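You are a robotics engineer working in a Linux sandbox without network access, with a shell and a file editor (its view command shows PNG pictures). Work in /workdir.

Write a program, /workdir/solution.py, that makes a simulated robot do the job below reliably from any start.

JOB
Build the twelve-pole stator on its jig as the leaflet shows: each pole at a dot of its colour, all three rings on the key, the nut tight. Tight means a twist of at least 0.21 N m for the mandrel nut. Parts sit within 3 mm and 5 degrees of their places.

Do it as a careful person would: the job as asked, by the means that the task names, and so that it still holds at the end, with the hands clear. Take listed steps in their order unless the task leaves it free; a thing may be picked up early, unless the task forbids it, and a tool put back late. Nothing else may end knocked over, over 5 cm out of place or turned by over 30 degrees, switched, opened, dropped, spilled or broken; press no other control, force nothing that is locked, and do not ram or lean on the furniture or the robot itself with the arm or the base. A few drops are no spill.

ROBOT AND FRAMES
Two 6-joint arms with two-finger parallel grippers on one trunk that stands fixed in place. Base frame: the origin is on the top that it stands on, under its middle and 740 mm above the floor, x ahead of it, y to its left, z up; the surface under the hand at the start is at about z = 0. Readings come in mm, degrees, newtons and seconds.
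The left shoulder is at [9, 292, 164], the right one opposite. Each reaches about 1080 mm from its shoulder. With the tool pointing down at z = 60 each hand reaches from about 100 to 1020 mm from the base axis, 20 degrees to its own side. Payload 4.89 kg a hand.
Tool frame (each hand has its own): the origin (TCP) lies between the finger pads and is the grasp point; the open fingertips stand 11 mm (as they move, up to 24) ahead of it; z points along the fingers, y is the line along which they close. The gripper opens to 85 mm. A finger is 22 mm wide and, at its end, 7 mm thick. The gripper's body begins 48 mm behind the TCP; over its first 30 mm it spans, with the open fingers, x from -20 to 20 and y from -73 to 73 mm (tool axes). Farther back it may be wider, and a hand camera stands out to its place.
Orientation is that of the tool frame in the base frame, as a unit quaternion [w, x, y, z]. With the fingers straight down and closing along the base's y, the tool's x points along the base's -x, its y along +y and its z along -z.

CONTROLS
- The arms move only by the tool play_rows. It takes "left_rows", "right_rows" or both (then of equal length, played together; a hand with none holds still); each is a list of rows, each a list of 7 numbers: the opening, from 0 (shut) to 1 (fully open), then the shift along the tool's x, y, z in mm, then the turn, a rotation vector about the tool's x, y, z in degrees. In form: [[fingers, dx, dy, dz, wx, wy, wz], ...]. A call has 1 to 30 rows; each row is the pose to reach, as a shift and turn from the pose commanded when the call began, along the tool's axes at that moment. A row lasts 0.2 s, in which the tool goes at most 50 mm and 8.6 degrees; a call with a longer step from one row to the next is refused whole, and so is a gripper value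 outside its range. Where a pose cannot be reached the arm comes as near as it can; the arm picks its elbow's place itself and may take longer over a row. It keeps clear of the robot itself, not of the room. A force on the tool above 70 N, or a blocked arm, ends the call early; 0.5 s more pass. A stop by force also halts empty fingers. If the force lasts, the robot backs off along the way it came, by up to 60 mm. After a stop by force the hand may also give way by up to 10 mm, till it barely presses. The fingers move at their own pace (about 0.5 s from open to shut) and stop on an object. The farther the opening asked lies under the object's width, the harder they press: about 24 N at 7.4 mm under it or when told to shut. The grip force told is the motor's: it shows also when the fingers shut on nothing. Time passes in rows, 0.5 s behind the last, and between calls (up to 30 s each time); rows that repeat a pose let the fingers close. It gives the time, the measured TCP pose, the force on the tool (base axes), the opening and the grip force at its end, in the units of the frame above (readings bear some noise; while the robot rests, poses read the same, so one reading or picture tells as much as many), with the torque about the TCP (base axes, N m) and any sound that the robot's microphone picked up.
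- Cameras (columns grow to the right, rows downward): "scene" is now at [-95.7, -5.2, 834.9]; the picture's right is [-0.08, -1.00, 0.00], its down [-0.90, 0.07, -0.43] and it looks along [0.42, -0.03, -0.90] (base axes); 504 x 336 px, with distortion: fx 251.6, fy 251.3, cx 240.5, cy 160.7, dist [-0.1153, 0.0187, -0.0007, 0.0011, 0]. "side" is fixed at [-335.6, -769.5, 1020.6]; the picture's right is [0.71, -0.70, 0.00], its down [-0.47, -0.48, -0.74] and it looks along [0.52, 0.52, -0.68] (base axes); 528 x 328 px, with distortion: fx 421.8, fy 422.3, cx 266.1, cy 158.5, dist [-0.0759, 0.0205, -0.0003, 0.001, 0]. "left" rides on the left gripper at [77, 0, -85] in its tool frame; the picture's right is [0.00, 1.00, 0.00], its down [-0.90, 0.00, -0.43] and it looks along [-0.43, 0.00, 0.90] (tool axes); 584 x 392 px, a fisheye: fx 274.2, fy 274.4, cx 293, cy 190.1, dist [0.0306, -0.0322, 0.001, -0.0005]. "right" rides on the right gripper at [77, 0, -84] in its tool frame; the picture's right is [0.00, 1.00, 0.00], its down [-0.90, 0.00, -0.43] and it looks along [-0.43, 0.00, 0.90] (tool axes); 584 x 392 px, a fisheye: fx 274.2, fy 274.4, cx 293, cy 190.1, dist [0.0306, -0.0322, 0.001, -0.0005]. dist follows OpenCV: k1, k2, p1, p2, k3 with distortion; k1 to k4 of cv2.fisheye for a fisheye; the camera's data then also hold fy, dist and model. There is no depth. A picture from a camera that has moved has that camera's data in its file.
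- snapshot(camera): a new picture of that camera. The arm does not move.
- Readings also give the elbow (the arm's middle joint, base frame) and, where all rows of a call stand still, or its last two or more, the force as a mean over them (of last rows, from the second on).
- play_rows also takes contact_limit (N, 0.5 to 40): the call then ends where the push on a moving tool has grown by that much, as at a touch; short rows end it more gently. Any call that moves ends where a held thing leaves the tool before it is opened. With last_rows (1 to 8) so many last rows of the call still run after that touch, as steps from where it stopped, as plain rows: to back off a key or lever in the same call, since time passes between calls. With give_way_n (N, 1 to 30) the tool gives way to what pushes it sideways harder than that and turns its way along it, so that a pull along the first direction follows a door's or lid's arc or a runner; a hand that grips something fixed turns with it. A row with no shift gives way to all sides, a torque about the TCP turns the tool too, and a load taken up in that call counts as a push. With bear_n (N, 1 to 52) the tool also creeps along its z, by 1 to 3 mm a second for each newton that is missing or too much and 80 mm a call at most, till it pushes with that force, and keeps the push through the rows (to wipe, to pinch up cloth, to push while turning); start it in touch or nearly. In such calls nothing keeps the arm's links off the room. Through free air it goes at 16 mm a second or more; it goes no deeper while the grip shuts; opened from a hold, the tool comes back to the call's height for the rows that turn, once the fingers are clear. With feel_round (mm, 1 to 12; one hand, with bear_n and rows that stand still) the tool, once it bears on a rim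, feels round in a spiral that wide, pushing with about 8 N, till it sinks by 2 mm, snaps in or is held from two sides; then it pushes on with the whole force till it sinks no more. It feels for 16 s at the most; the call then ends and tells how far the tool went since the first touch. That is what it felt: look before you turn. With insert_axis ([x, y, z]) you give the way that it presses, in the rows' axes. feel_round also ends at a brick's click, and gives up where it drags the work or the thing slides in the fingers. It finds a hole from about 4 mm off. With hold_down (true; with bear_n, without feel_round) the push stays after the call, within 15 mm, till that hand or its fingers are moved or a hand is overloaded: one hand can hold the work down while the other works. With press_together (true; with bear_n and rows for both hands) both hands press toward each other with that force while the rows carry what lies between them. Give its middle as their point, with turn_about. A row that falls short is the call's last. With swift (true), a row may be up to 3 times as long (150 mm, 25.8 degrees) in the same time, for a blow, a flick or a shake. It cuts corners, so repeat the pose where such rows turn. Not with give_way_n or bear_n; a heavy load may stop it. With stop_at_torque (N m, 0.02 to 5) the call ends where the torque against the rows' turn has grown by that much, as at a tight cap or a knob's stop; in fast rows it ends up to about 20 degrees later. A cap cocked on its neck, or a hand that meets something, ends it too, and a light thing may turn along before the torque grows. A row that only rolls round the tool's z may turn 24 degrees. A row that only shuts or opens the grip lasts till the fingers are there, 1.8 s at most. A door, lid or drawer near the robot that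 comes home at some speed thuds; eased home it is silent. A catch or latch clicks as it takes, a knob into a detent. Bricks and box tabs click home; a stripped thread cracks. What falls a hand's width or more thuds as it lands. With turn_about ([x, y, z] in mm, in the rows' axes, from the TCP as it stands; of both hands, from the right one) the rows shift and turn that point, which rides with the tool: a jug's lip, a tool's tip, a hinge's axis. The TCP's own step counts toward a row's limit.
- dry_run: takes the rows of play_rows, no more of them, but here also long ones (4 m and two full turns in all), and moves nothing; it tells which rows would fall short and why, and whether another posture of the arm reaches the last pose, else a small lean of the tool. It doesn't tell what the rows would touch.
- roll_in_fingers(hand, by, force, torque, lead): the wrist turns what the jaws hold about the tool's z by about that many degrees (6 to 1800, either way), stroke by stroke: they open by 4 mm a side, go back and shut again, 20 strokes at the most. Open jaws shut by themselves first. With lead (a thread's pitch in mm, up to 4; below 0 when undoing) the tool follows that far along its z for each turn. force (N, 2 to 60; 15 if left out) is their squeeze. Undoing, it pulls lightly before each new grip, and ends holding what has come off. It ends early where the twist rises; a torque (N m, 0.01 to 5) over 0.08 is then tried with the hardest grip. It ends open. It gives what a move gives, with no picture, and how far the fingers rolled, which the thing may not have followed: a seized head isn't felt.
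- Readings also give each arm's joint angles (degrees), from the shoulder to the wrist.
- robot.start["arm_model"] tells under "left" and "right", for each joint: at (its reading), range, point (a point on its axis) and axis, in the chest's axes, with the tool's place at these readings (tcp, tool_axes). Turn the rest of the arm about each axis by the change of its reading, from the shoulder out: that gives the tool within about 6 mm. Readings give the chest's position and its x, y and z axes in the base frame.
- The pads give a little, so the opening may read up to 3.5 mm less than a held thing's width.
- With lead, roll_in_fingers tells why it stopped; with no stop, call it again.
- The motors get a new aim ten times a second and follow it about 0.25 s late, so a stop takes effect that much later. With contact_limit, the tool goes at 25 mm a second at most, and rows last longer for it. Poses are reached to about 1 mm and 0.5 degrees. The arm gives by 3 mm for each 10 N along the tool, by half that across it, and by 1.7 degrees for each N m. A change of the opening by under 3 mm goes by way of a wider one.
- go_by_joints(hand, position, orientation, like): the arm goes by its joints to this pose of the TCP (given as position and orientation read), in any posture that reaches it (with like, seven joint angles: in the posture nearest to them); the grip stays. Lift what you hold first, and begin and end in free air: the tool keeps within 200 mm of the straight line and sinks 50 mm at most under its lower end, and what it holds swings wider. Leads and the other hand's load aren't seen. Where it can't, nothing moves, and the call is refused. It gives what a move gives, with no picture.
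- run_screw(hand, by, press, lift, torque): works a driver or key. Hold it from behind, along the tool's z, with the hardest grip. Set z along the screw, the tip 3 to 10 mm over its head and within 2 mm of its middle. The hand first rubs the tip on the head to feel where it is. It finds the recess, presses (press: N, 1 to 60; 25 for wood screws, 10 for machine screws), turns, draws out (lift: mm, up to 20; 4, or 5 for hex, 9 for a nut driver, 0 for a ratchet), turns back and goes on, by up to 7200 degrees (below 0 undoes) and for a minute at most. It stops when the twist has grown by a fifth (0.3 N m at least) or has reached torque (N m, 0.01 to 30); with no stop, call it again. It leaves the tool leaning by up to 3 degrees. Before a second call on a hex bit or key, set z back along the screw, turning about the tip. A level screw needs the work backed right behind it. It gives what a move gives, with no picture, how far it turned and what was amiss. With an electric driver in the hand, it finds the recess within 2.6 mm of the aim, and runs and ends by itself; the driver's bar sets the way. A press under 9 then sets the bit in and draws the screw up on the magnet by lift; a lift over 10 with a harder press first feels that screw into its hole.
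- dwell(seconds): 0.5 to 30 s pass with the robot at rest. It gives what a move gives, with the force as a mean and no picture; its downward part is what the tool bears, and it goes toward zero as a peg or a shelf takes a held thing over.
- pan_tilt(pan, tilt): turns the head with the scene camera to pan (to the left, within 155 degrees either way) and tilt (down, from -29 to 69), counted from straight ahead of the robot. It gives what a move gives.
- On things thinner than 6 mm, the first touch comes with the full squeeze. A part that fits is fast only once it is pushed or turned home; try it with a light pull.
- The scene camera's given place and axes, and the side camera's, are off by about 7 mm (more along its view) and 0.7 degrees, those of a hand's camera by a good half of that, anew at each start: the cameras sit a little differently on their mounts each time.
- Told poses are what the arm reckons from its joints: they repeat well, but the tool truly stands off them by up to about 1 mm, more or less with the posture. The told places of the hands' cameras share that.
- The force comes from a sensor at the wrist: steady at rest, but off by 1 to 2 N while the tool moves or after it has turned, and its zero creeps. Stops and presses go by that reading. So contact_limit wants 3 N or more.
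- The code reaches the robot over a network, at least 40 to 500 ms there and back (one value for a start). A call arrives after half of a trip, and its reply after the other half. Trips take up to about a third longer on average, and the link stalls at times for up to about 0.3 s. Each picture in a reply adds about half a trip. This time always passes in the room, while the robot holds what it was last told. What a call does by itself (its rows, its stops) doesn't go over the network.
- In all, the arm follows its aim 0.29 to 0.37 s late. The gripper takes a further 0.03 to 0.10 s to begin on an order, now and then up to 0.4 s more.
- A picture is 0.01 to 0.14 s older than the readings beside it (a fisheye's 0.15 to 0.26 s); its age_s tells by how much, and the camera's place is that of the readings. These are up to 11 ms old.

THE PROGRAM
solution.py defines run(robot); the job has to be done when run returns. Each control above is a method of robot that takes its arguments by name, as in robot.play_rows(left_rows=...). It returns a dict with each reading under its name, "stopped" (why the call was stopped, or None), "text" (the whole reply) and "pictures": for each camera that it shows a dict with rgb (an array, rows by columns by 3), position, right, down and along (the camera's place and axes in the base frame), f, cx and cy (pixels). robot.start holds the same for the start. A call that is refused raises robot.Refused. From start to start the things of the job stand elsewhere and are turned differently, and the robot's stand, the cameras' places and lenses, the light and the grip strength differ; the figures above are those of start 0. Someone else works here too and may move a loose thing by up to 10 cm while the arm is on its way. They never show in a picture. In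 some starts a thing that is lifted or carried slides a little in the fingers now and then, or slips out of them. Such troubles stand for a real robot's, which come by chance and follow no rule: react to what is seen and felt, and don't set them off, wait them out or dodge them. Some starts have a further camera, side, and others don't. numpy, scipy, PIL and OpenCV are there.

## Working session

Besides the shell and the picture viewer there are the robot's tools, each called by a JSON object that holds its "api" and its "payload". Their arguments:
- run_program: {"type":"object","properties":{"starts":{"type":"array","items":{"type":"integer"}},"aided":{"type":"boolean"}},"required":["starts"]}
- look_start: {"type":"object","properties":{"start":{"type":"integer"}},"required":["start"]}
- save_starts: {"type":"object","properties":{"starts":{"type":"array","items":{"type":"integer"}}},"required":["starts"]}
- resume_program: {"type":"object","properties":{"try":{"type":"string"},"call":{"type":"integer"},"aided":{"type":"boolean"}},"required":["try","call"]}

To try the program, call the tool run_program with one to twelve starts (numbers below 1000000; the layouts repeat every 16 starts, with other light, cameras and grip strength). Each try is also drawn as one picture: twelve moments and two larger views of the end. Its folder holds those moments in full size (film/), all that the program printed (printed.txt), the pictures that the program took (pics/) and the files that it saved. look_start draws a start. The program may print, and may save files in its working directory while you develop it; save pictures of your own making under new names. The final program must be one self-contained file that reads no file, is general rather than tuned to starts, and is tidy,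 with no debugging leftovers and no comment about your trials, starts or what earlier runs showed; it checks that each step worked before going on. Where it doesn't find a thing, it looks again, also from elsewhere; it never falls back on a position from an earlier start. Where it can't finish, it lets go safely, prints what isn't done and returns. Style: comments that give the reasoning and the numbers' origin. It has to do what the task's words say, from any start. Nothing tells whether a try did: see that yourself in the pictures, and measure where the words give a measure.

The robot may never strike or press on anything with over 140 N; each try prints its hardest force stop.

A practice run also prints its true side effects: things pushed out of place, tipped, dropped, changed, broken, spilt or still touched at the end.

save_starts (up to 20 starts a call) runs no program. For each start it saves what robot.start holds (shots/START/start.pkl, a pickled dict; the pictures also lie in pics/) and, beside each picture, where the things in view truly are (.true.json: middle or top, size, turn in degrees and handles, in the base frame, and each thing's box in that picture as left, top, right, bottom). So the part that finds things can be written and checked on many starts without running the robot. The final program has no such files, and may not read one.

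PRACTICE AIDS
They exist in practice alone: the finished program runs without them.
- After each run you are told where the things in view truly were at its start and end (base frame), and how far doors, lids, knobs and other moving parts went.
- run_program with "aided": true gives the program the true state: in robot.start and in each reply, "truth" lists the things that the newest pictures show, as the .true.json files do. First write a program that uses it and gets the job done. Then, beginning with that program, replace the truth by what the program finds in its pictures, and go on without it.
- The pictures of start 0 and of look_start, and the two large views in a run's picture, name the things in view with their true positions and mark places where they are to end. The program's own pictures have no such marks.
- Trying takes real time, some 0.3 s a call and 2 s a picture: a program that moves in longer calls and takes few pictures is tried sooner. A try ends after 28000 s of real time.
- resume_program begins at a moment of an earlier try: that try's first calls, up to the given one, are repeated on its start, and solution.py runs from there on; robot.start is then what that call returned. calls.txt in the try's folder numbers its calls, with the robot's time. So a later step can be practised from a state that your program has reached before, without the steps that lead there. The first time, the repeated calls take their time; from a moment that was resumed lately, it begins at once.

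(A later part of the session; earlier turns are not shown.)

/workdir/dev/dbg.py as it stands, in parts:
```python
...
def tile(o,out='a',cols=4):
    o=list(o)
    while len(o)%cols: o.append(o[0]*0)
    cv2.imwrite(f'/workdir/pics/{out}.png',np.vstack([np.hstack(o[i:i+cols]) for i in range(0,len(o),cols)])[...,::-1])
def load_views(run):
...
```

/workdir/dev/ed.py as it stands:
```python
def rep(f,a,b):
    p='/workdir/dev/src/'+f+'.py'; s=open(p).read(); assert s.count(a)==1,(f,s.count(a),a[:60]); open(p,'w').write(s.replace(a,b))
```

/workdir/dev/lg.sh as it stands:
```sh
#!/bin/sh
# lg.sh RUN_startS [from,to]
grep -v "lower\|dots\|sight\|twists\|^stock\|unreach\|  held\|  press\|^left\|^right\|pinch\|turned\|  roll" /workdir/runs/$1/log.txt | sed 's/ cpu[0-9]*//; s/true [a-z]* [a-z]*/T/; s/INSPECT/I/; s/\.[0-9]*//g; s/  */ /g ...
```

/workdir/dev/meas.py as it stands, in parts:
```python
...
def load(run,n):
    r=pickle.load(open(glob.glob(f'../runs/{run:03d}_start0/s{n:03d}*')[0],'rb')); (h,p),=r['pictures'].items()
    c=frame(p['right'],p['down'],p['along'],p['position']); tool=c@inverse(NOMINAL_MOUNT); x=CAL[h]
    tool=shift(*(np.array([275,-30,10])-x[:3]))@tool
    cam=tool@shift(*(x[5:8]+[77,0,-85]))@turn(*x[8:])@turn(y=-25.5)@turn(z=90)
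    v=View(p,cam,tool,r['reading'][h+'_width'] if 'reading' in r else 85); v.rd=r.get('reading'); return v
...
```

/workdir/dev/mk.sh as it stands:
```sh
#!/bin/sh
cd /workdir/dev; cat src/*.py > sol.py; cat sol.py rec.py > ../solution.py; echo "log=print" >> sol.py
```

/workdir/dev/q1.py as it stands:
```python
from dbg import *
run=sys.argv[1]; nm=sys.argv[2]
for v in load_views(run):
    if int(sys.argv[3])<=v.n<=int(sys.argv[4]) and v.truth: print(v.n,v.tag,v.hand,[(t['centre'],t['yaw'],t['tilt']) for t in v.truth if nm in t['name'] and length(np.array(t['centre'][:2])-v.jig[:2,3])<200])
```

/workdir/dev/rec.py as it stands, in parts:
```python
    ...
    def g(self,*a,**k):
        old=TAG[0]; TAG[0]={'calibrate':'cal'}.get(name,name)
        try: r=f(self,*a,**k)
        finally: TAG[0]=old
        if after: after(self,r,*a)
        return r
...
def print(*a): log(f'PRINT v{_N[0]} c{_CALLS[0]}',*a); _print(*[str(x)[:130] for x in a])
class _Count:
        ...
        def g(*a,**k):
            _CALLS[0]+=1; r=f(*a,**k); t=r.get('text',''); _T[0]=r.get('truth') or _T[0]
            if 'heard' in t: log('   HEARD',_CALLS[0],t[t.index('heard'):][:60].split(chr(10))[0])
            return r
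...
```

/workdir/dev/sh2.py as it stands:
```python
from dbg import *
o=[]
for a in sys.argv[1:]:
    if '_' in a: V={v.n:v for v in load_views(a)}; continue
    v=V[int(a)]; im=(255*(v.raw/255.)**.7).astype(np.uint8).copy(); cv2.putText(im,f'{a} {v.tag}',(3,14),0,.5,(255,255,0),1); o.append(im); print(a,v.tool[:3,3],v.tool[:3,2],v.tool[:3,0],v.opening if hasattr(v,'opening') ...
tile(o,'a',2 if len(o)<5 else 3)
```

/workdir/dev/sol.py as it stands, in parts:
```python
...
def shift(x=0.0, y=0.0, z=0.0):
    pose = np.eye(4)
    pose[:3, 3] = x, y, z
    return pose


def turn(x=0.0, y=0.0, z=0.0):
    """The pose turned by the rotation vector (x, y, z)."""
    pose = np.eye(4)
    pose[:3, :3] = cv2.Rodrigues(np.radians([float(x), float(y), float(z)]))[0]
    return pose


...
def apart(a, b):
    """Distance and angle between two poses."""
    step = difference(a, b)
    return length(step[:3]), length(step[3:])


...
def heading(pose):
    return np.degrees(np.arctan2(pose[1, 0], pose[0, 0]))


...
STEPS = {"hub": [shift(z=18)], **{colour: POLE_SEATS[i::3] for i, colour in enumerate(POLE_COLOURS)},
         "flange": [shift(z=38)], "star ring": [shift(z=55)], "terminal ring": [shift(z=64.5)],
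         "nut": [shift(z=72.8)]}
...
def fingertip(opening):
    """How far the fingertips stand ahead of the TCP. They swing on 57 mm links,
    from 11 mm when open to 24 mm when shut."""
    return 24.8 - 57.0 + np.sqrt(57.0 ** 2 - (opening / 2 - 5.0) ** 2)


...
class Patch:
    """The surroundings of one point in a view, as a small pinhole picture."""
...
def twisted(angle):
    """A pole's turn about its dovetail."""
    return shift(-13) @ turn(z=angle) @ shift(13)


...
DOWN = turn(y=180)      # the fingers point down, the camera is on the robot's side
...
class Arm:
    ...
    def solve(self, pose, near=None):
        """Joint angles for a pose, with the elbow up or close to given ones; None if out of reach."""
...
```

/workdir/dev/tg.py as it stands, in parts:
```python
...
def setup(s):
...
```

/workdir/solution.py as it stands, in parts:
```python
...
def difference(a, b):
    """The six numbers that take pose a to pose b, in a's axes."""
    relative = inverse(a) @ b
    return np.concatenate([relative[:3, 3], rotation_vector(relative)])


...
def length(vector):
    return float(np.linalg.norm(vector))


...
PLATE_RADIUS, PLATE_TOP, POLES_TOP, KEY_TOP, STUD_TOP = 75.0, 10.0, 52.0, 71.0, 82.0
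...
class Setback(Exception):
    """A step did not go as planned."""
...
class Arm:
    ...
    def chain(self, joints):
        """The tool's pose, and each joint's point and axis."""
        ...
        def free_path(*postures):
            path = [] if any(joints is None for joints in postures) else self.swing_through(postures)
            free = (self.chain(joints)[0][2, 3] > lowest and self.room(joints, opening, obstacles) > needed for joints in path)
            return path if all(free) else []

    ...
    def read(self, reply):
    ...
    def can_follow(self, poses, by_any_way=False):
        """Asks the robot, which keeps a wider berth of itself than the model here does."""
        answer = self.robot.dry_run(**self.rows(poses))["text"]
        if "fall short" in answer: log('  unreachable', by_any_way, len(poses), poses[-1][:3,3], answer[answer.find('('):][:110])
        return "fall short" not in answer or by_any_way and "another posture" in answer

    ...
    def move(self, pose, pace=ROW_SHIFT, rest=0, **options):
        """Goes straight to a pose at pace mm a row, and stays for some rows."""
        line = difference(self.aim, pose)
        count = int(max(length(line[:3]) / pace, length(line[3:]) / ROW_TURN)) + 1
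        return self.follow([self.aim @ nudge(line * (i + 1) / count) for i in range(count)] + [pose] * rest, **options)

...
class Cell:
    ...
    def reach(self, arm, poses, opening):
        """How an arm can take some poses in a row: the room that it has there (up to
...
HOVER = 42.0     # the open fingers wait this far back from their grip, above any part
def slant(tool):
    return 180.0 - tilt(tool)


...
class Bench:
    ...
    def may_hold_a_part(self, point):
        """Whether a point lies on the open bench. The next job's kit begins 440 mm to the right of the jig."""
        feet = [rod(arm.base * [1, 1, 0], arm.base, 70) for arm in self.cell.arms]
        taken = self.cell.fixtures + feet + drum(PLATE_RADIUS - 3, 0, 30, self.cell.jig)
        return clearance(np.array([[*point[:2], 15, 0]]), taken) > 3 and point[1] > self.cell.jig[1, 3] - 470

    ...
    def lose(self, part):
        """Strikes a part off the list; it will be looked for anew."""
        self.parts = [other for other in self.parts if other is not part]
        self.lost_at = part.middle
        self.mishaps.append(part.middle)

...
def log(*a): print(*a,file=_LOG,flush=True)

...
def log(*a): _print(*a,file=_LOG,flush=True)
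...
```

View /workdir/pics/a.png

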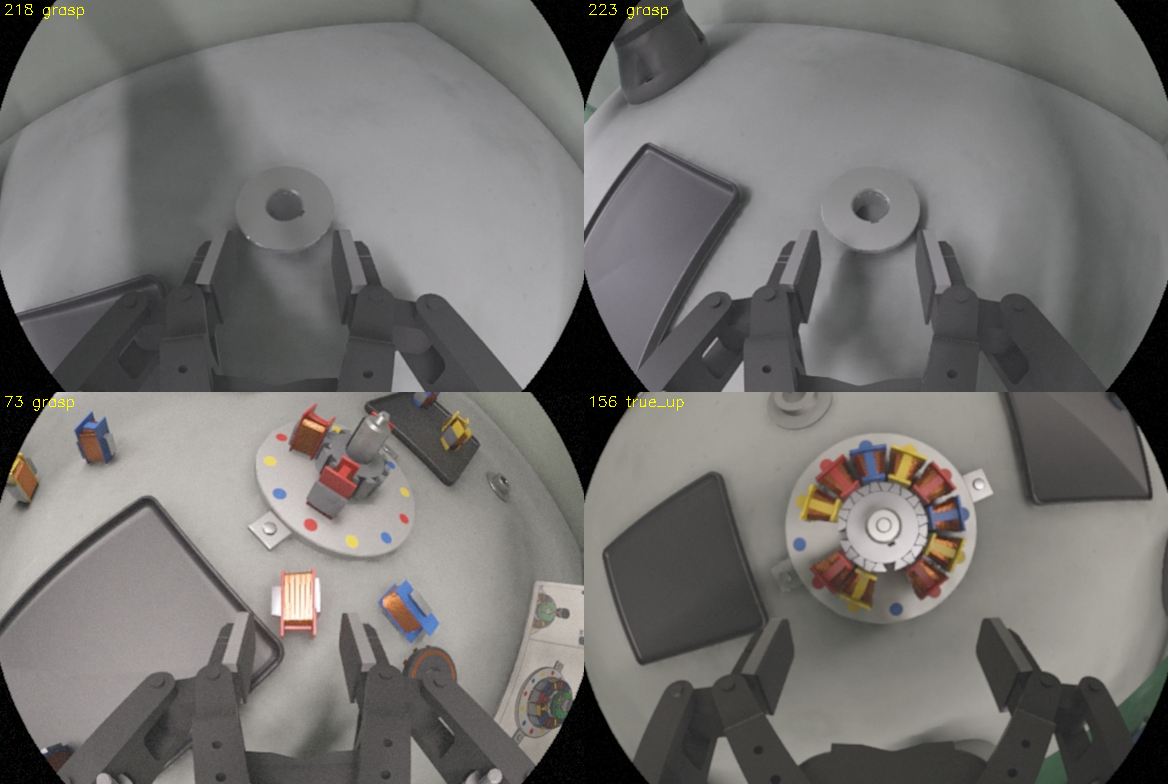

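```bash
cd /workdir/dev; grep -m1 -B12 "no grip" ../runs/025_start34/log.txt | grep "^stock\|comb" | cut -c1-250; grep -m1 "^stock" ../runs/025_start34/log.txt | tr ';' '\n' | grep -v "red\|yell\|blue" | tr '\n' ';'; echo; cat > u4.py <<'E'
from tg import *
j=setup(7); c=j.cell
d=pickle.load(open(glob.glob('../runs/025_start23/v156*')[0],'rb')); arm=c.arms[d['hand']=='right']; print(arm.hand,arm.limits.tolist())
pinch = shift(9.6, 0, 37.5 + fingertip(2)) @ turn(z=90) @ DOWN
for seat in STEPS['yellow']:
    t=c.jig@seat@twisted(-4)@pinch; g=c.jig@seat@pinch
    for f in sorted((0,180),key=lambda f:apart(d['tool'],t@turn(z=f))[1])[:1]:
        a=arm.solve(t@turn(z=f)); print(round(heading(c.jig@seat)),a, None if a is None else arm.solve(g@turn(z=f),a))
E
OMP_NUM_THREADS=1 python u4.py
```

```text
stock 5 flan 366,244 t1 m1.0; star 391,-102 t1 m1.2; nut 405,-379 t3 m0.9; term 380,-242 t1 m1.1; flan 167,583 t7 m0.3
 flan 366,244 t1 m1.0; star 391,-102 t1 m1.3; nut 406,-379 t2 m1.2; term 380,-242 t1 m1.1; flan 167,583 t7 m0.3; hub 351,36 t0 m0.7;
right [[-166.0, 166.0], [-91.0, 108.0], [15.0, 156.0], [-62.0, 269.0], [-166.0, 166.0], [-171.0, 171.0]]
-135 [ 43.71  -0.61 135.04 134.43  90.   -87.29] [ 43.47  -0.69 135.12 134.43  90.   -91.53]
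-45 None None
45 [ 43.6   11.6  121.07 132.68  90.   -87.41] [ 43.79  11.66 121.   132.66  90.   -91.21]
135 [  50.14    7.98  125.62  133.6    90.   -170.86] None
```

```bash
cd /workdir/dev; ls ../runs/025_start34 | grep -E "^v(19[3-9]|20[0-7])" | tr '\n' ' '; sed -n '/^def find_keyway/,/^def best_views/p' src/e_parts.py | head -40; OMP_NUM_THREADS=1 python sh2.py 025_start34 197 198 199 204 205 206 >/dev/null
```

```text
v193_true_up.pkl v194_survey.pkl v195_survey.pkl v196_survey.pkl v197_survey.pkl v198_survey.pkl v199_survey.pkl v200_survey.pkl v201_survey.pkl v202_survey.pkl v203_survey.pkl v204_inspect.pkl v205_inspect.pkl v206_inspect.pkl v207_grasp.pkl def find_keyway(part, views):
    """Turns a ring's pose so that its x axis points to the keyway: the stretch just outside
    the bore that doesn't look like the face beside it. Returns whether that is beyond doubt."""
    width, signs = 23, np.zeros(360)  # in degrees
    rings = np.stack([at_height(circle(radius, 360), part.shape.height - 0.3) for radius in (11.2, 11.7, 13.8, 14.3)])
    for view in views:
        centred, _ = fit(part.shape, part.pose, [view], (2, 2, 0.01, 0.01, 0.01, 0.01), stages=(1.0,))
        points = carry(centred, rings)
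        shade = ndimage.gaussian_filter1d(np.log(view.sample(points)[0].clip(0) + 15), 2, axis=1, mode="wrap")
        odd = ndimage.uniform_filter1d(np.linalg.norm(shade[:2].mean(0) - shade[2:].mean(0), axis=1), width, mode="wrap")
        sides = np.array([np.roll(odd, width), np.roll(odd, -width)])
        clear = ndimage.minimum_filter1d(view.shows(points).all(0), 3 * width, mode="wrap")
        signs += clear * (odd - (sides.max(0) + sides.mean(0)) / 2)
    angle = int(signs.argmax())
    # Teeth, tabs and posts tell the turn more finely, if only up to their own spacing.
    spacing = {"flange": 1, "terminal ring": 360}.get(part.name, 30)
    part.pose = part.pose @ turn(z=spacing * round(angle / spacing))
    return part.name == "terminal ring" or signs[angle] > 2.2 * max(np.roll(signs, -angle)[25:-25].max(), 0.08)


def spot(views, low, high):
    """Points in a rectangle of the bench where a part may be: (paint or None, point), the likeliest first."""
    tile, pitch, spots = 96.0, 1.6, []
    disc = (np.hypot(*np.mgrid[-8:9, -8:9]) < 8).astype(np.float32)  # about a pole's width
    for centre in level_grid(np.add(low, tile / 2), high, tile, 15).reshape(-1, 3):
        traits = [Traits(view, centre, 118, pitch) for view in best_views(views, centre, 3)]
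        points = layers(centre, tile / 2 + 12, pitch, [2])
        # The flange's model answers to all three rings. The bars are half of what true parts reach.
        for name, bar in {"red": 0.12, "yellow": 0.12, "blue": 0.12, "flange": 0.3, "nut": 0.38, "hub": 0.17}.items():
            if name in POLE_COLOURS:
                trials = [[(trait.colours[name] * trait.usable, disc) for trait in traits]]
            else:
                trials = [[(trait.seen(name), trait.expected(name, attitude)) for trait in traits]
                          for attitude in standing(name)[::2]]
            share, middles = np.zeros(points.shape[:2]), points + SHAPES[name].middle
            for trial in trials if traits else ():
                sums = sum(cv2.dilate(trait.match(trait.spectrum(seen), expected, trait.offsets(middles)), None)
                           for trait, (seen, expected) in zip(traits, trial))
                share = np.maximum(share, sums[..., 0] / np.maximum(sums[..., 1], 0.4 * sums[..., 1].max() + 1))
            share = cv2.GaussianBlur(share, (0, 0), 0.8)
```

View /workdir/pics/a.png

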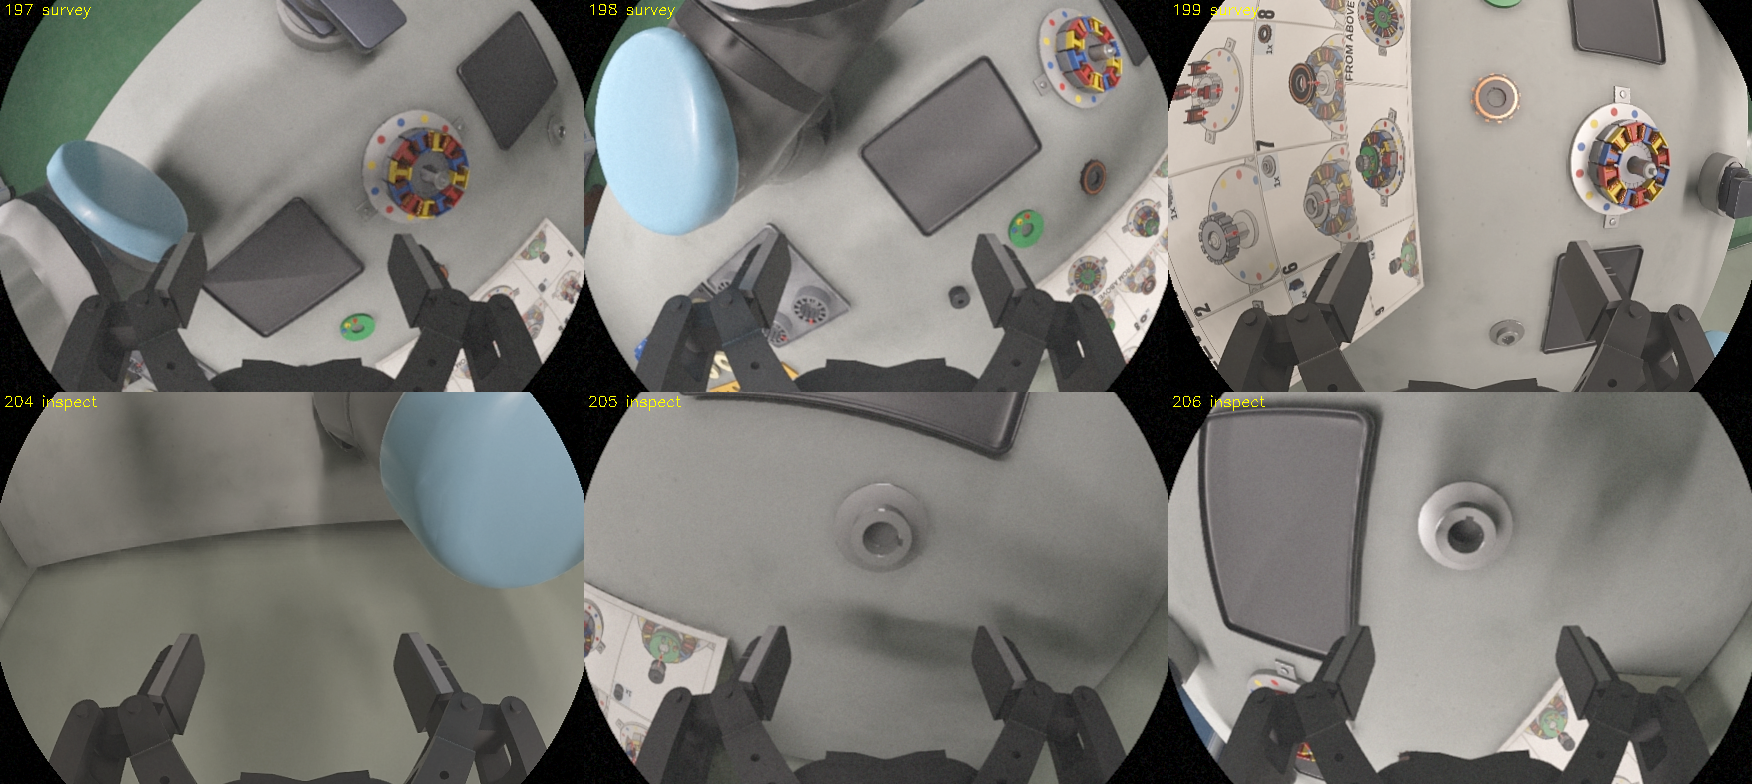

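```bash
cd /workdir/dev; cat > p5.py <<'E'
from ed import rep
rep('f_arm','''        self.limits[2] = 15, 156  # short of straight, and of the forearm meeting the arm's foot
''','''        self.limits[2] = 15, 156  # short of straight, and of the forearm meeting the arm's foot
        self.limits[4] = 20, 160  # short of the wrist's axes lining up
''')
rep('f_arm','''    def solve(self, pose, near=None):
        """Joint angles for a pose, with the elbow up or close to given ones; None if out of reach."""
''','''    def solve(self, pose, near=None, slack=0.0):
        """Joint angles for a pose, with the elbow up or close to given ones; None if out of reach.
        A joint at its limit may fall short by the slack."""
''')
rep('f_arm','''                return joints if (joints == joints.clip(*self.limits.T)).all() and 20 < joints[4] < 160 else None
''','''                allowed = joints.clip(*self.limits.T)
                return allowed if np.abs(allowed - joints).max() <= slack else None
''')
rep('f_arm','''            poses = [shift(*aside * share ** lateness, up * share) @ pose for share in (0.15, 0.35, 0.6, 1.0)]
            path = free_path(ends[end], *(self.solve(pose, ends[end]) for pose in poses))
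            return path if end or len(path) < 2 or self.can_follow(poses) else []
''','''            path = free_path(ends[end], *(self.solve(shift(*aside * share ** lateness, up * share) @ pose, ends[end], 20)
                                          for share in (0.15, 0.35, 0.6, 1.0)))
            return path if end or len(path) < 2 or self.can_follow([self.chain(joints)[0] for joints in path[1:]]) else []
''')
rep('h_grips','''                # From the side, pads that must stay above a pole's steel would reach onto it.
                if contact > 3.0 and (abs(lean) < 80 or lowest < 20):
''','''                # From the side or from below, a pole's steel or the flange's rim would be in the way.
                if contact > 3.0 and (abs(lean) < 80 or lowest < 5):
''')
rep('i_bench','''    def doubts(self, part):''','''    def is_over_jig(self, point):
        return length((point - self.cell.jig[:3, 3])[:2]) < PLATE_RADIUS + 5

    def doubts(self, part):''')
rep('i_bench','3 * (not self.may_hold_a_part(part.middle)))','3 * self.is_over_jig(part.middle))')
rep('i_bench','if length((arm.pose - arm.jig)[:2, 3]) < PLATE_RADIUS:  #','if self.is_over_jig(arm.pose[:3, 3]):  #')
rep('i_bench','''        self.mishaps.append(part.middle)
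        raise Setback("no grip''','''        self.lose(part)
        raise Setback("no grip''')
rep('i_bench','''            self.failed_grips.append(tool)
            arm.move(tool @ shift(z=-HOVER), pace=10)
            raise Setback("a finger met''','''            self.failed_grips.append(tool)
            log('  met', difference(arm.pose, tool)[:3], grip.width, round(slant(tool)))
            arm.move(tool @ shift(z=-HOVER), pace=10)
            raise Setback("a finger met''')
E
python p5.py; sed -i 's/^grep -v "lower/grep -v "  lift\\|lower/' lg.sh
sh mk.sh; (echo; echo SEED=3; cat torture.py) >> ../solution.py; python -c "import ast;ast.parse(open('../solution.py').read())"
```

```text
(no output)
```

{"api": "run_program", "payload": {"starts": [36,39,41,46,47], "aided": true}}

```text
start 36: the program ran to its end; ended at 3634 s after 1976 calls; force stops 0; side effects: none; picture: runs/027_start36/film.png
truly, at the start (base frame, mm): slotted hub middle [402.0, -102.0, 10.0], turned -56.0 degrees; red pole middle [318.0, -213.0, 25.0], turned 172.0 degrees; yellow pole middle [298.0, 244.0, 25.0], turned 14.0 degrees; blue pole middle [66.0, 55.0, 21.0], turned 150.0 degrees; red pole middle [67.0, -78.0, 21.0], turned 179.0 degrees; yellow pole middle [194.0, -77.0, 21.0], turned 92.0 degrees; blue pole middle [229.0, -298.0, 25.0], turned -149.0 degrees; red pole middle [180.0, 65.0, 21.0], turned 91.0 degrees; yellow pole middle [246.0, 215.0, 25.0], turned 134.0 degrees; blue pole middle [292.0, -339.0, 25.0], turned -147.0 degrees; red pole middle [233.0, 276.0, 25.0], turned 177.0 degrees; yellow pole middle [233.0, -227.0, 25.0], turned -48.0 degrees; blue pole middle [306.0, -113.0, 22.0], turned 122.0 degrees; locking flange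 middle [417.0, 191.0, 9.0], turned -45.0 degrees; star ring middle [390.0, -196.0, 5.0], turned -89.0 degrees; terminal ring middle [420.0, -275.0, 9.0], turned 105.0 degrees
truly, at the end (base frame, mm): slotted hub middle [275.0, -30.0, 28.0], turned 90.0 degrees; red pole middle [285.0, -68.0, 31.0], turned -75.0 degrees; yellow pole middle [248.0, -58.0, 31.0], turned -135.0 degrees; blue pole middle [285.0, 7.0, 31.0], turned 73.0 degrees; red pole middle [237.0, -40.0, 31.0], turned -165.0 degrees; yellow pole middle [247.0, -3.0, 31.0], turned 136.0 degrees; blue pole middle [313.0, -40.0, 31.0], turned -14.0 degrees; red pole middle [265.0, 8.0, 31.0], turned 105.0 degrees; yellow pole middle [303.0, -2.0, 31.0], turned 46.0 degrees; blue pole middle [265.0, -68.0, 31.0], turned -105.0 degrees; red pole middle [313.0, -20.0, 31.0], turned 15.0 degrees; yellow pole middle [302.0, -58.0, 31.0], turned -45.0 degrees; blue pole middle [238.0, -20.0, 31.0], turned 165.0 degrees; locking flange middle [275.0, -30.0, 47.0], turned 90.0 degrees; star ring middle [275.0, -30.0, 60.0], turned 90.0 degrees; terminal ring middle [275.0, -30.0, 73.0], turned 90.0 degrees
hub: it has slid in the fingers
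red: SLIPPED
yellow: DROPPED at [ 28. -28. 160.]
yellow: it is not where it was
blue: DROPPED at [ 36. -57. 166.]
blue: it has slipped from the fingers
flange: it has slid in the fingers
star ring: SLIPPED
nut: stopped in row 1 (right hand): the held thing left the tool
nut: stopped in row 14 (right hand): the held thing left the tool
nut: stopped in row 8 (right hand): the held thing left the tool
nut: SLIPPED
nut: no grip on it is in reach
nut: no grip on it is in reach
nut: no grip on it is in reach
nut: no grip on it is in reach
nut: no grip on it is in reach
nut: no grip on it is in reach
nut: no grip on it is in reach
nut: no grip on it is in reach
nut: no grip on it is in reach
nut: no grip on it is in reach
nut: no grip on it is in reach
nut: no grip on it is in reach
nut: no grip on it is in reach
nut: no grip on it is in reach
nut: no grip on it is in reach
nut: no grip on it is in reach
nut: no grip on it is in reach
nut: no grip on it is in reach
nut: no grip on it is in reach
Stopped: the nut part could not be built in.
Not built in: 1 x nut

start 39: the program ran to its end; ended at 2732 s after 1486 calls; force stops 0; side effects: none; picture: runs/027_start39/film.png
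truly, at the start (base frame, mm): slotted hub middle [481.0, 298.0, 10.0], turned 85.0 degrees; red pole middle [329.0, -289.0, 25.0], turned -72.0 degrees; yellow pole middle [371.0, 363.0, 21.0], turned 121.0 degrees; blue pole middle [55.0, 175.0, 21.0], turned -149.0 degrees; red pole middle [268.0, -201.0, 25.0], turned 164.0 degrees; yellow pole middle [324.0, 120.0, 25.0], turned -115.0 degrees; blue pole middle [234.0, -321.0, 25.0], turned 164.0 degrees; red pole middle [135.0, 83.0, 21.0], turned 99.0 degrees; yellow pole middle [311.0, 216.0, 25.0], turned 46.0 degrees; blue pole middle [315.0, -355.0, 25.0], turned 135.0 degrees; red pole middle [246.0, 375.0, 21.0], turned 37.0 degrees; yellow pole middle [255.0, -243.0, 25.0], turned -123.0 degrees; blue pole middle [361.0, -204.0, 25.0], turned -159.0 degrees; locking flange middle [406.0, -17.0, 9.0], turned -78.0 degrees; star ring middle [462.0, -131.0, 5.0], turned 41.0 degrees; terminal ring middle [458.0, -249.0, 9.0], turned -68.0 degrees
truly, at the end (base frame, mm): slotted hub middle [275.0, -30.0, 28.0], turned 90.0 degrees; red pole middle [285.0, -68.0, 31.0], turned -75.0 degrees; yellow pole middle [303.0, -58.0, 31.0], turned -46.0 degrees; blue pole middle [265.0, -68.0, 31.0], turned -106.0 degrees; red pole middle [237.0, -40.0, 31.0], turned -165.0 degrees; yellow pole middle [248.0, -58.0, 31.0], turned -135.0 degrees; blue pole middle [238.0, -20.0, 31.0], turned 165.0 degrees; red pole middle [265.0, 8.0, 31.0], turned 103.0 degrees; yellow pole middle [248.0, -3.0, 31.0], turned 135.0 degrees; blue pole middle [313.0, -40.0, 31.0], turned -15.0 degrees; red pole middle [313.0, -20.0, 31.0], turned 13.0 degrees; yellow pole middle [303.0, -2.0, 31.0], turned 45.0 degrees; blue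 pole middle [285.0, 8.0, 31.0], turned 75.0 degrees; locking flange middle [275.0, -30.0, 47.0], turned 89.0 degrees; star ring middle [275.0, -30.0, 60.0], turned 92.0 degrees; terminal ring middle [275.0, -30.0, 73.0], turned 92.0 degrees
hub: SLIPPED
red: SLIPPED
red: DROPPED at [ 38.  11. 160.]
blue: DROPPED at [ 45. -24. 163.]
terminal ring: SLIPPED
Stopped: the terminal ring part is nowhere in sight.
Not built in: 1 x terminal ring, 1 x nut

start 41: the program ran to its end; ended at 2589 s after 1537 calls; force stops 0; side effects: none; picture: runs/027_start41/film.png
truly, at the start (base frame, mm): slotted hub middle [393.0, 3.0, 10.0], turned 144.0 degrees; red pole middle [289.0, -253.0, 25.0], turned -65.0 degrees; yellow pole middle [371.0, 338.0, 21.0], turned 65.0 degrees; blue pole middle [310.0, 178.0, 25.0], turned 67.0 degrees; red pole middle [180.0, -167.0, 22.0], turned -56.0 degrees; yellow pole middle [417.0, 127.0, 25.0], turned -165.0 degrees; blue pole middle [68.0, -285.0, 21.0], turned 131.0 degrees; red pole middle [351.0, 110.0, 25.0], turned -165.0 degrees; yellow pole middle [401.0, 187.0, 25.0], turned -165.0 degrees; blue pole middle [271.0, -324.0, 25.0], turned -130.0 degrees; red pole middle [124.0, 318.0, 21.0], turned -96.0 degrees; yellow pole middle [122.0, -255.0, 21.0], turned 11.0 degrees; blue pole middle [307.0, -203.0, 25.0], turned 180.0 degrees; locking flange middle [160.0, 220.0, 9.0], turned 7.0 degrees; star ring middle [450.0, -108.0, 5.0], turned -147.0 degrees; terminal ring middle [477.0, -249.0, 9.0], turned 108.0 degrees
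truly, at the end (base frame, mm): slotted hub middle [275.0, -30.0, 28.0], turned 90.0 degrees; red pole middle [285.0, -68.0, 31.0], turned -77.0 degrees; yellow pole middle [248.0, -3.0, 31.0], turned 135.0 degrees; blue pole middle [265.0, -68.0, 31.0], turned -105.0 degrees; red pole middle [313.0, -20.0, 31.0], turned 16.0 degrees; yellow pole middle [303.0, -57.0, 31.0], turned -45.0 degrees; blue pole middle [33.0, -54.0, 9.0], turned 163.0 degrees; red pole middle [265.0, 8.0, 31.0], turned 105.0 degrees; yellow pole middle [248.0, -58.0, 31.0], turned -134.0 degrees; blue pole middle [313.0, -40.0, 31.0], turned -15.0 degrees; red pole middle [238.0, -40.0, 31.0], turned -165.0 degrees; yellow pole middle [303.0, -3.0, 31.0], turned 43.0 degrees; blue pole middle [238.0, -20.0, 31.0], turned 165.0 degrees; locking flange middle [160.0, 220.0, 9.0], turned 7.0 degrees; star ring middle [450.0, -108.0, 5.0], turned -147.0 degrees; terminal ring middle [477.0, -249.0, 9.0], turned 108.0 degrees
hub: it has slid in the fingers
hub: SLIPPED
red: DROPPED at [ 38.  11. 160.]
yellow: stopped in row 1 (left hand): the held thing left the tool
yellow: SLIPPED
blue: DROPPED at [ 10.  38. 160.]
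blue: it has slid in the fingers
blue: stopped in row 1 (left hand): the held thing left the tool
blue: stopped in row 10 (left hand): the held thing left the tool
blue: no grip on it is in reach
Stopped: the blue part is nowhere in sight.
Not built in: 1 x blue pole, 1 x flange, 1 x star ring, 1 x terminal ring, 1 x nut

start 46: the program ran to its end; ended at 1411 s after 967 calls; force stops 0; side effects: none; picture: runs/027_start46/film.png
truly, at the start (base frame, mm): slotted hub middle [417.0, -82.0, 10.0], turned -78.0 degrees; red pole middle [264.0, -272.0, 25.0], turned -13.0 degrees; yellow pole middle [345.0, 323.0, 21.0], turned -66.0 degrees; blue pole middle [59.0, 117.0, 21.0], turned -30.0 degrees; red pole middle [159.0, -214.0, 25.0], turned 80.0 degrees; yellow pole middle [405.0, 49.0, 21.0], turned -95.0 degrees; blue pole middle [298.0, -415.0, 21.0], turned 174.0 degrees; red pole middle [128.0, 149.0, 21.0], turned -108.0 degrees; yellow pole middle [307.0, 205.0, 25.0], turned 180.0 degrees; blue pole middle [256.0, -318.0, 25.0], turned -172.0 degrees; red pole middle [256.0, 273.0, 25.0], turned -17.0 degrees; yellow pole middle [171.0, -282.0, 25.0], turned -15.0 degrees; blue pole middle [346.0, -89.0, 21.0], turned 147.0 degrees; locking flange middle [170.0, -62.0, 9.0], turned 112.0 degrees; star ring middle [476.0, -186.0, 5.0], turned -157.0 degrees; terminal ring middle [432.0, -297.0, 9.0], turned 88.0 degrees
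truly, at the end (base frame, mm): slotted hub middle [275.0, -30.0, 29.0], turned 90.0 degrees; red pole middle [237.0, -40.0, 32.0], turned -166.0 degrees; yellow pole middle [247.0, -3.0, 32.0], turned 137.0 degrees; blue pole middle [15.0, 142.0, 15.0], turned -30.0 degrees; red pole middle [265.0, 8.0, 32.0], turned 105.0 degrees; yellow pole middle [247.0, -58.0, 31.0], turned -135.0 degrees; blue pole middle [298.0, -415.0, 21.0], turned 174.0 degrees; red pole middle [285.0, -68.0, 32.0], turned -75.0 degrees; yellow pole middle [303.0, -58.0, 32.0], turned -45.0 degrees; blue pole middle [256.0, -318.0, 25.0], turned -172.0 degrees; red pole middle [313.0, -20.0, 32.0], turned 15.0 degrees; yellow pole middle [303.0, -2.0, 32.0], turned 45.0 degrees; blue pole middle [346.0, -89.0, 21.0], turned 147.0 degrees; locking flange middle [170.0, -62.0, 9.0], turned 112.0 degrees; star ring middle [476.0, -186.0, 5.0], turned -157.0 degrees; terminal ring middle [432.0, -297.0, 9.0], turned 88.0 degrees
hub: SLIPPED
red: SLIPPED
red: it has slid in the fingers
yellow: DROPPED at [ 28.  28. 159.]
blue: stopped in row 1 (right hand): the held thing left the tool
blue: row 1 steps farther than a row can; nothing moved
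blue: row 1 steps farther than a row can; nothing moved
blue: row 1 steps farther than a row can; nothing moved
blue: row 1 steps farther than a row can; nothing moved
blue: row 1 steps farther than a row can; nothing moved
blue: row 1 steps farther than a row can; nothing moved
blue: row 1 steps farther than a row can; nothing moved
blue: row 1 steps farther than a row can; nothing moved
blue: row 1 steps farther than a row can; nothing moved
blue: row 1 steps farther than a row can; nothing moved
blue: row 1 steps farther than a row can; nothing moved
blue: row 1 steps farther than a row can; nothing moved
blue: row 1 steps farther than a row can; nothing moved
blue: row 1 steps farther than a row can; nothing moved
blue: row 1 steps farther than a row can; nothing moved
blue: row 1 steps farther than a row can; nothing moved
blue: row 1 steps farther than a row can; nothing moved
blue: row 1 steps farther than a row can; nothing moved
blue: row 1 steps farther than a row can; nothing moved
blue: row 1 steps farther than a row can; nothing moved
blue: row 1 steps farther than a row can; nothing moved
blue: row 1 steps farther than a row can; nothing moved
blue: row 1 steps farther than a row can; nothing moved
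Stopped: the blue part could not be built in.
Not built in: 4 x blue pole, 1 x flange, 1 x star ring, 1 x terminal ring, 1 x nut

start 47: the program ran to its end; ended at 3603 s after 2369 calls; force stops 0; side effects: none; picture: runs/027_start47/film.png
truly, at the start (base frame, mm): slotted hub middle [392.0, 147.0, 10.0], turned -95.0 degrees; red pole middle [291.0, -220.0, 25.0], turned -172.0 degrees; yellow pole middle [433.0, 292.0, 21.0], turned 142.0 degrees; blue pole middle [160.0, 173.0, 21.0], turned 91.0 degrees; red pole middle [106.0, 17.0, 21.0], turned 134.0 degrees; yellow pole middle [307.0, 193.0, 25.0], turned 180.0 degrees; blue pole middle [216.0, -279.0, 25.0], turned 162.0 degrees; red pole middle [253.0, 180.0, 25.0], turned 126.0 degrees; yellow pole middle [307.0, 255.0, 25.0], turned 180.0 degrees; blue pole middle [285.0, -274.0, 25.0], turned -161.0 degrees; red pole middle [379.0, 316.0, 21.0], turned -1.0 degrees; yellow pole middle [40.0, -157.0, 21.0], turned 72.0 degrees; blue pole middle [287.0, -144.0, 25.0], turned -138.0 degrees; locking flange middle [448.0, 22.0, 9.0], turned 136.0 degrees; star ring middle [410.0, -136.0, 5.0], turned 58.0 degrees; terminal ring middle [414.0, -244.0, 9.0], turned -64.0 degrees
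truly, at the end (base frame, mm): slotted hub middle [275.0, 20.0, 28.0], turned 90.0 degrees; red pole middle [237.0, 10.0, 31.0], turned -164.0 degrees; yellow pole middle [303.0, 47.0, 31.0], turned 45.0 degrees; blue pole middle [303.0, 113.0, 16.0], turned -101.0 degrees; red pole middle [285.0, -18.0, 31.0], turned -75.0 degrees; yellow pole middle [303.0, -8.0, 31.0], turned -43.0 degrees; blue pole middle [401.0, 159.0, 21.0], turned 105.0 degrees; red pole middle [264.0, 57.0, 31.0], turned 109.0 degrees; yellow pole middle [247.0, -7.0, 31.0], turned -137.0 degrees; blue pole middle [238.0, 30.0, 31.0], turned 165.0 degrees; red pole middle [313.0, 29.0, 31.0], turned 14.0 degrees; yellow pole middle [248.0, 47.0, 31.0], turned 135.0 degrees; blue pole middle [265.0, -18.0, 31.0], turned -105.0 degrees; locking flange middle [448.0, 22.0, 9.0], turned 136.0 degrees; star ring middle [410.0, -136.0, 5.0], turned 58.0 degrees; terminal ring middle [414.0, -244.0, 9.0], turned -64.0 degrees
hub: SLIPPED
red: DROPPED at [-27.  31. 160.]
red: it is not where it was
yellow: it has slid in the fingers
blue: DROPPED at [ 10.  38. 160.]
blue: no grip on it is in reach
blue: no grip on it is in reach
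blue: no grip on it is in reach
blue: no grip on it is in reach
blue: it doesn't go into its slot
blue: it doesn't go into its slot
blue: it doesn't go into its slot
blue: it doesn't go into its slot
blue: it has slid in the fingers
blue: it doesn't go into its slot
blue: it doesn't go into its slot
blue: it doesn't go into its slot
blue: it doesn't go into its slot
blue: it doesn't go into its slot
blue: it doesn't go into its slot
blue: it doesn't go into its slot
blue: it doesn't go into its slot
blue: it doesn't go into its slot
blue: it doesn't go into its slot
blue: it doesn't go into its slot
blue: it doesn't go into its slot
blue: it doesn't go into its slot
blue: it doesn't go into its slot
Stopped: the blue part could not be built in.
Not built in: 2 x blue pole, 1 x flange, 1 x star ring, 1 x terminal ring, 1 x nut
```

```bash
cd /workdir
cd dev; grep -v "^stock" ../runs/027_start46/log.txt | grep -m2 -B7 "steps farther" | sed 's/ cpu[0-9]*//; s/array//' | cut -c1-190; ls ../runs/027_start46 | grep "^v" | tail -4 | tr '\n' ' '; echo; grep -m6 "  press" ../runs/027_start46/log.txt | tr '\n' ' '; echo; python - <<'E'
from dbg import *
for f in sorted(glob.glob('../runs/027_start46/v*.pkl'))[-3:]:
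    d=pickle.load(open(f,'rb')); print(d['hand'],d['tool'][:3,3],d['tool'][:3,2],d['tool'][:3,0])
E
n=$(grep -m1 "steps farther" ../runs/027_start46/log.txt | sed 's/.* c\([0-9]*\) .*/\1/'); sed -n "$((n-8)),$((n+8))p" ../runs/027_start46/calls.txt | tr '\n' ';'
```

```text
  sight 0.98
  sight 0.99
  twists 109 [-1.0, 0.5, 0.5, 0.0, -1.5, -0.5, 1.5, -0.5] 
INSPECT v112 c829 right blue [ 60.09 116.86  21.81] -30 0 true blue pole [59.0, 117.0, 21.0] y-30.0 t0
  lift [ 0.1 -0.5 -1.2]
  grasp c840 [-0.   -0.27 56.87] slant 0 0 20.8 31.6 True
PRINT v113 c844 blue: stopped in row 1 (right hand): the held thing left the tool
PRINT v114 c851 blue: row 1 steps farther than a row can; nothing moved
PRINT v115 c856 blue: row 1 steps farther than a row can; nothing moved
v132_search_round.pkl v133_search_round.pkl v134_search_round.pkl v135_search_round.pkl 
  press 0.4 [-2.15  1.48  7.6 ]   press -0.2 [-1.36 -1.1   8.18]   press -0.4 [-1.18 -1.1   7.89]   press -0.4 [-1.17 -0.97  7.26]   press 0.4 [-1.46  2.26 10.03]   press 0.4 [-1.47  1.9  10.04] 
right [ 37.4 149.4 230.1] [ 0.1  -0.14 -0.99] [ 0.54 -0.82  0.17]
right [ 37.4 149.4 230.1] [ 0.1  -0.14 -0.99] [ 0.54 -0.82  0.17]
right [ 37.4 149.4 230.1] [ 0.1  -0.14 -0.99] [ 0.54 -0.82  0.17]
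843 1332.8 s dry_run;844 1333.8 s play_rows;845 1335.3 s play_rows;846 1335.6 s dry_run;847 1335.9 s dry_run;848 1339.8 s play_rows;849 1340.0 s snapshot;850 1340.5 s dry_run;851 1341.0 s dry_run;852 1342.5 s play_rows;853 1342.7 s snapshot;854 1343.2 s dry_run;855 1343.7 s dry_run;856 1345.1 s play_rows;857 1345.5 s snapshot;858 1345.9 s dry_run;859 1346.4 s dry_run;
```

```bash
cd /workdir/dev; sh lg.sh 027_start36 | grep -A5 "nut: SLIPPED"; echo; sh lg.sh 027_start41 | tail -8; grep "^stock" ../runs/027_start41/log.txt | tail -5 | cut -c1-60; echo; sh lg.sh 027_start47 | grep -A22 "blue: DROPPED" | cut -c1-100;  grep -m1 -B12 "go into its slot" ../runs/027_start47/log.txt | cut -c1-100; grep twists ../runs/027_start47/log.txt | tail -1 | cut -c1-100
```

```text
PRINT v193 nut: SLIPPED
comb v198 [('nut', ([275, -30, 85]), 179, 0, 'T [275, -30, 73] y90 t0')]
I v200 left nut [275 -30 84] 60 180 T [275, -30, 73] y90 t0
PRINT v200 nut: no grip on it is in reach
comb v205 [('nut', ([275, -30, 85]), 179, 0, 'T [275, -30, 73] y90 t0')]
comb v205 [('nut', ([275, -30, 85]), 179, 0, 'T [275, -30, 73] y90 t0')]

 grasp [ -1 -23 18] slant 90 15 30 41 False
PRINT v166 blue:  10 (left hand): the held thing left the tool
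comb v171 [('nut', ([ 36, -57, 13]), 17, 0, 'T [33, -54, 9] y163 t90')]
I v193 left blue [ 31 -52 8] 164 90 T [33, -54, 9] y163 t90
I v195 right blue [ 32 -53 8] 163 92 T [33, -54, 9] y163 t90
PRINT v195 blue: no grip on it is in reach
PRINT v217 Not built in: 1 x blue pole, 1 x flange, 1 x star ring, 1 x terminal ring, 1 x nut
END 384
stock 5 flan 160,220 t1 m1.4; star 450,-109 t2 m1.6; nut 427
stock 5 flan 159,220 t1 m1.5; star 450,-108 t2 m1.6; nut 428
stock 4 flan 159,220 t1 m1.5; star 450,-108 t2 m1.6; nut 428
stock 4 flan 160,220 t1 m1.6; star 450,-109 t2 m1.6; nut 427
stock 4 flan 159,220 t0 m1.5; star 450,-108 t1 m1.5; nut 428

PRINT v140 blue: DROPPED at [ 10 38 160]
I v144 right blue [283 83 23] 6 90 T [284, 83, 25] y13 t90
I v146 left blue [284 82 23] 6 91 T [284, 83, 25] y13 t90
PRINT v146 blue: no grip on it is in reach
comb v151 [('blue', ([283, 83, 23]), 92, 0, 'T [284, 83, 25] y13 t90')]
I v153 right blue [283 83 23] 9 90 T [284, 83, 25] y13 t90
I v155 left blue [284 83 24] 9 90 T [284, 83, 25] y13 t90
PRINT v155 blue: no grip on it is in reach
comb v160 [('blue', ([284, 83, 23]), 90, 0, 'T [284, 83, 25] y13 t90')]
I v162 right blue [283 83 23 ] 10 90 T [284, 83, 25] y13 t90
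I v164 left blue [284 83 23] 7 90 T [284, 83, 25] y13 t90
PRINT v164 blue: no grip on it is in reach
comb v169 [('blue', ([283, 84, 25]), 91, 0, 'T [284, 83, 25] y13 t90')]
I v171 right blue [284 83 23] 13 90 T [284, 83, 25] y13 t90
I v173 left blue [284 83 23] 9 90 T [284, 83, 25] y13 t90
PRINT v173 blue: no grip on it is in reach
comb v178 [('blue', ([283, 83, 25]), 91, 0, 'T [284, 83, 25] y13 t90')]
I v180 left blue [ 215 -278 23] 162 0 T [216, -279, 25] y162 t0
 grasp [ 0 0 57] slant 0 0 20 31 True
PRINT v182 blue: it doesn't go into its slot
 set down [400 159 20]
I v184 left blue [400 159 19] 105 0 T [401, 158, 21] y105 t0
 grasp [-0 -0 57] slant 0 0 20 31 True
  lower False 42.5 [-0.4   0.07 -0.17  0.14 -0.21  0.07] [ 0.13  0.6  -0.04] 20.7
  lower True 24.5 [-0.1  -0.27  9.13  0.14 -0.21  0.07] [-0.2 -0.3  0.2] 20.7
  lower False 42.5 [ 0.05  0.42  0.13  0.14 -0.21  0.07] [-0.23  0.06 -0.21] 20.7
  lower True 24.5 [-0.22  0.24  9.43  0.14 -0.21  0.07] [-0.3  0.   0. ] 20.7
  lower False 42.5 [-0.25  0.44 -0.17  0.14 -0.21  0.07] [ 0.17 -0.16 -0.35] 20.7
  lower True 24.5 [-0.51  0.27  9.33  0.14 -0.21  0.07] [-0.9 -0.3  0.2] 20.7
  lower False 42.5 [-0.06  0.26 -0.07  0.14 -0.21  0.07] [ 0.11 -0.19 -0.67] 20.7
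  lower True 24.5 [-0.21  0.43  9.13  0.14 -0.21  0.07] [-0.5 -0.2  0.3] 20.7
  lower False 42.5 [ 0.2  -0.21  0.53  0.14 -0.21  0.07] [-0.06 -0.31  0.  ] 20.7
  lower True 24.5 [-0.15 -0.53  9.13  0.03 -0.23  0.07] [0.2 0.1 0.4] 20.7
  lower False 42.5 [ 0.78  0.08 -0.27  0.14 -0.21  0.07] [-0.4  -0.09 -0.17] 20.7
  lower True 24.5 [-0.26  0.11  9.23  0.14 -0.21  0.07] [0.4 0.1 0.7] 20.7
PRINT v182 c1223 blue: it doesn't go into its slot
  twists 136 [0.5, 1.0, 0.0, -1.5, 0.5, -1.5, 0.5, 1.5, 0.5, 0.5] 
```

```bash
cd /workdir/dev; cat > z.py <<'E'
from dbg import *
# z.py RUN x,y,z n n ... : crops round a point
o=[]
for a in sys.argv[1:]:
    if '_' in a: V={v.n:v for v in load_views(a)}; continue
    if ',' in a: P=np.array(list(map(float,a.split(',')))); continue
    v=V[int(a)]; im=Patch(v,P,300,0.45).rgb; im=(255*(im.clip(0)/im.max())**.7).astype(np.uint8).copy(); cv2.putText(im,f'{a} {v.tag}',(3,14),0,.5,(255,255,0),1); o.append(im)
tile(o,'a',4)
E
OMP_NUM_THREADS=1 python z.py 027_start36 275,-30,84 196 198 199 027_start41 33,-54,9 166 167 192 027_start47 284,75,25 143 181; python q1.py 027_start47 "blue pole" 178 184 | cut -c1-200 | tail -4; sh lg.sh 027_start36 | grep -B8 "nut: SLIPPED" | cut -c1-70
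```

```text
181 bring_over left [([284.0, 83.0, 25.0], 13.0, 90), ([285.0, 58.0, 87.0], 75.0, 0), ([238.0, 30.0, 31.0], 165.0, 0), ([265.0, -18.0, 31.0], -105.0, 0)]
182 inspect left [([287.0, 84.0, 25.0], -166.0, 90), ([401.0, 158.0, 21.0], 105.0, 0), ([238.0, 30.0, 31.0], 165.0, 0), ([265.0, -18.0, 31.0], -105.0, 0)]
183 inspect left [([287.0, 84.0, 25.0], -166.0, 90), ([401.0, 158.0, 21.0], 105.0, 0), ([238.0, 30.0, 31.0], 165.0, 0), ([265.0, -18.0, 31.0], -105.0, 0)]
184 grasp left [([287.0, 84.0, 25.0], -166.0, 90), ([401.0, 158.0, 21.0], 105.0, 0), ([238.0, 30.0, 31.0], 165.0, 0), ([265.0, -18.0, 31.0], -105.0, 0)]
 HEARD 1415 heard: thud
PRINT v182 nut:  14 (right hand): the held thing left the tool
I v186 right nut [ 386 -118 10] -175 179 T [302, -58, 31] y-45 t0
 grasp [-11 -11 -0] slant 120 59 30 40 False
PRINT v187 nut:  8 (right hand): the held thing left the tool
I v191 right nut [ 414 -137 9] 0 0 T [302, -58, 31] y-45 t0
 grasp [-0 0 36] slant 0 0 27 40 True
SLIPPED nut 93 0
PRINT v193 nut: SLIPPED
```

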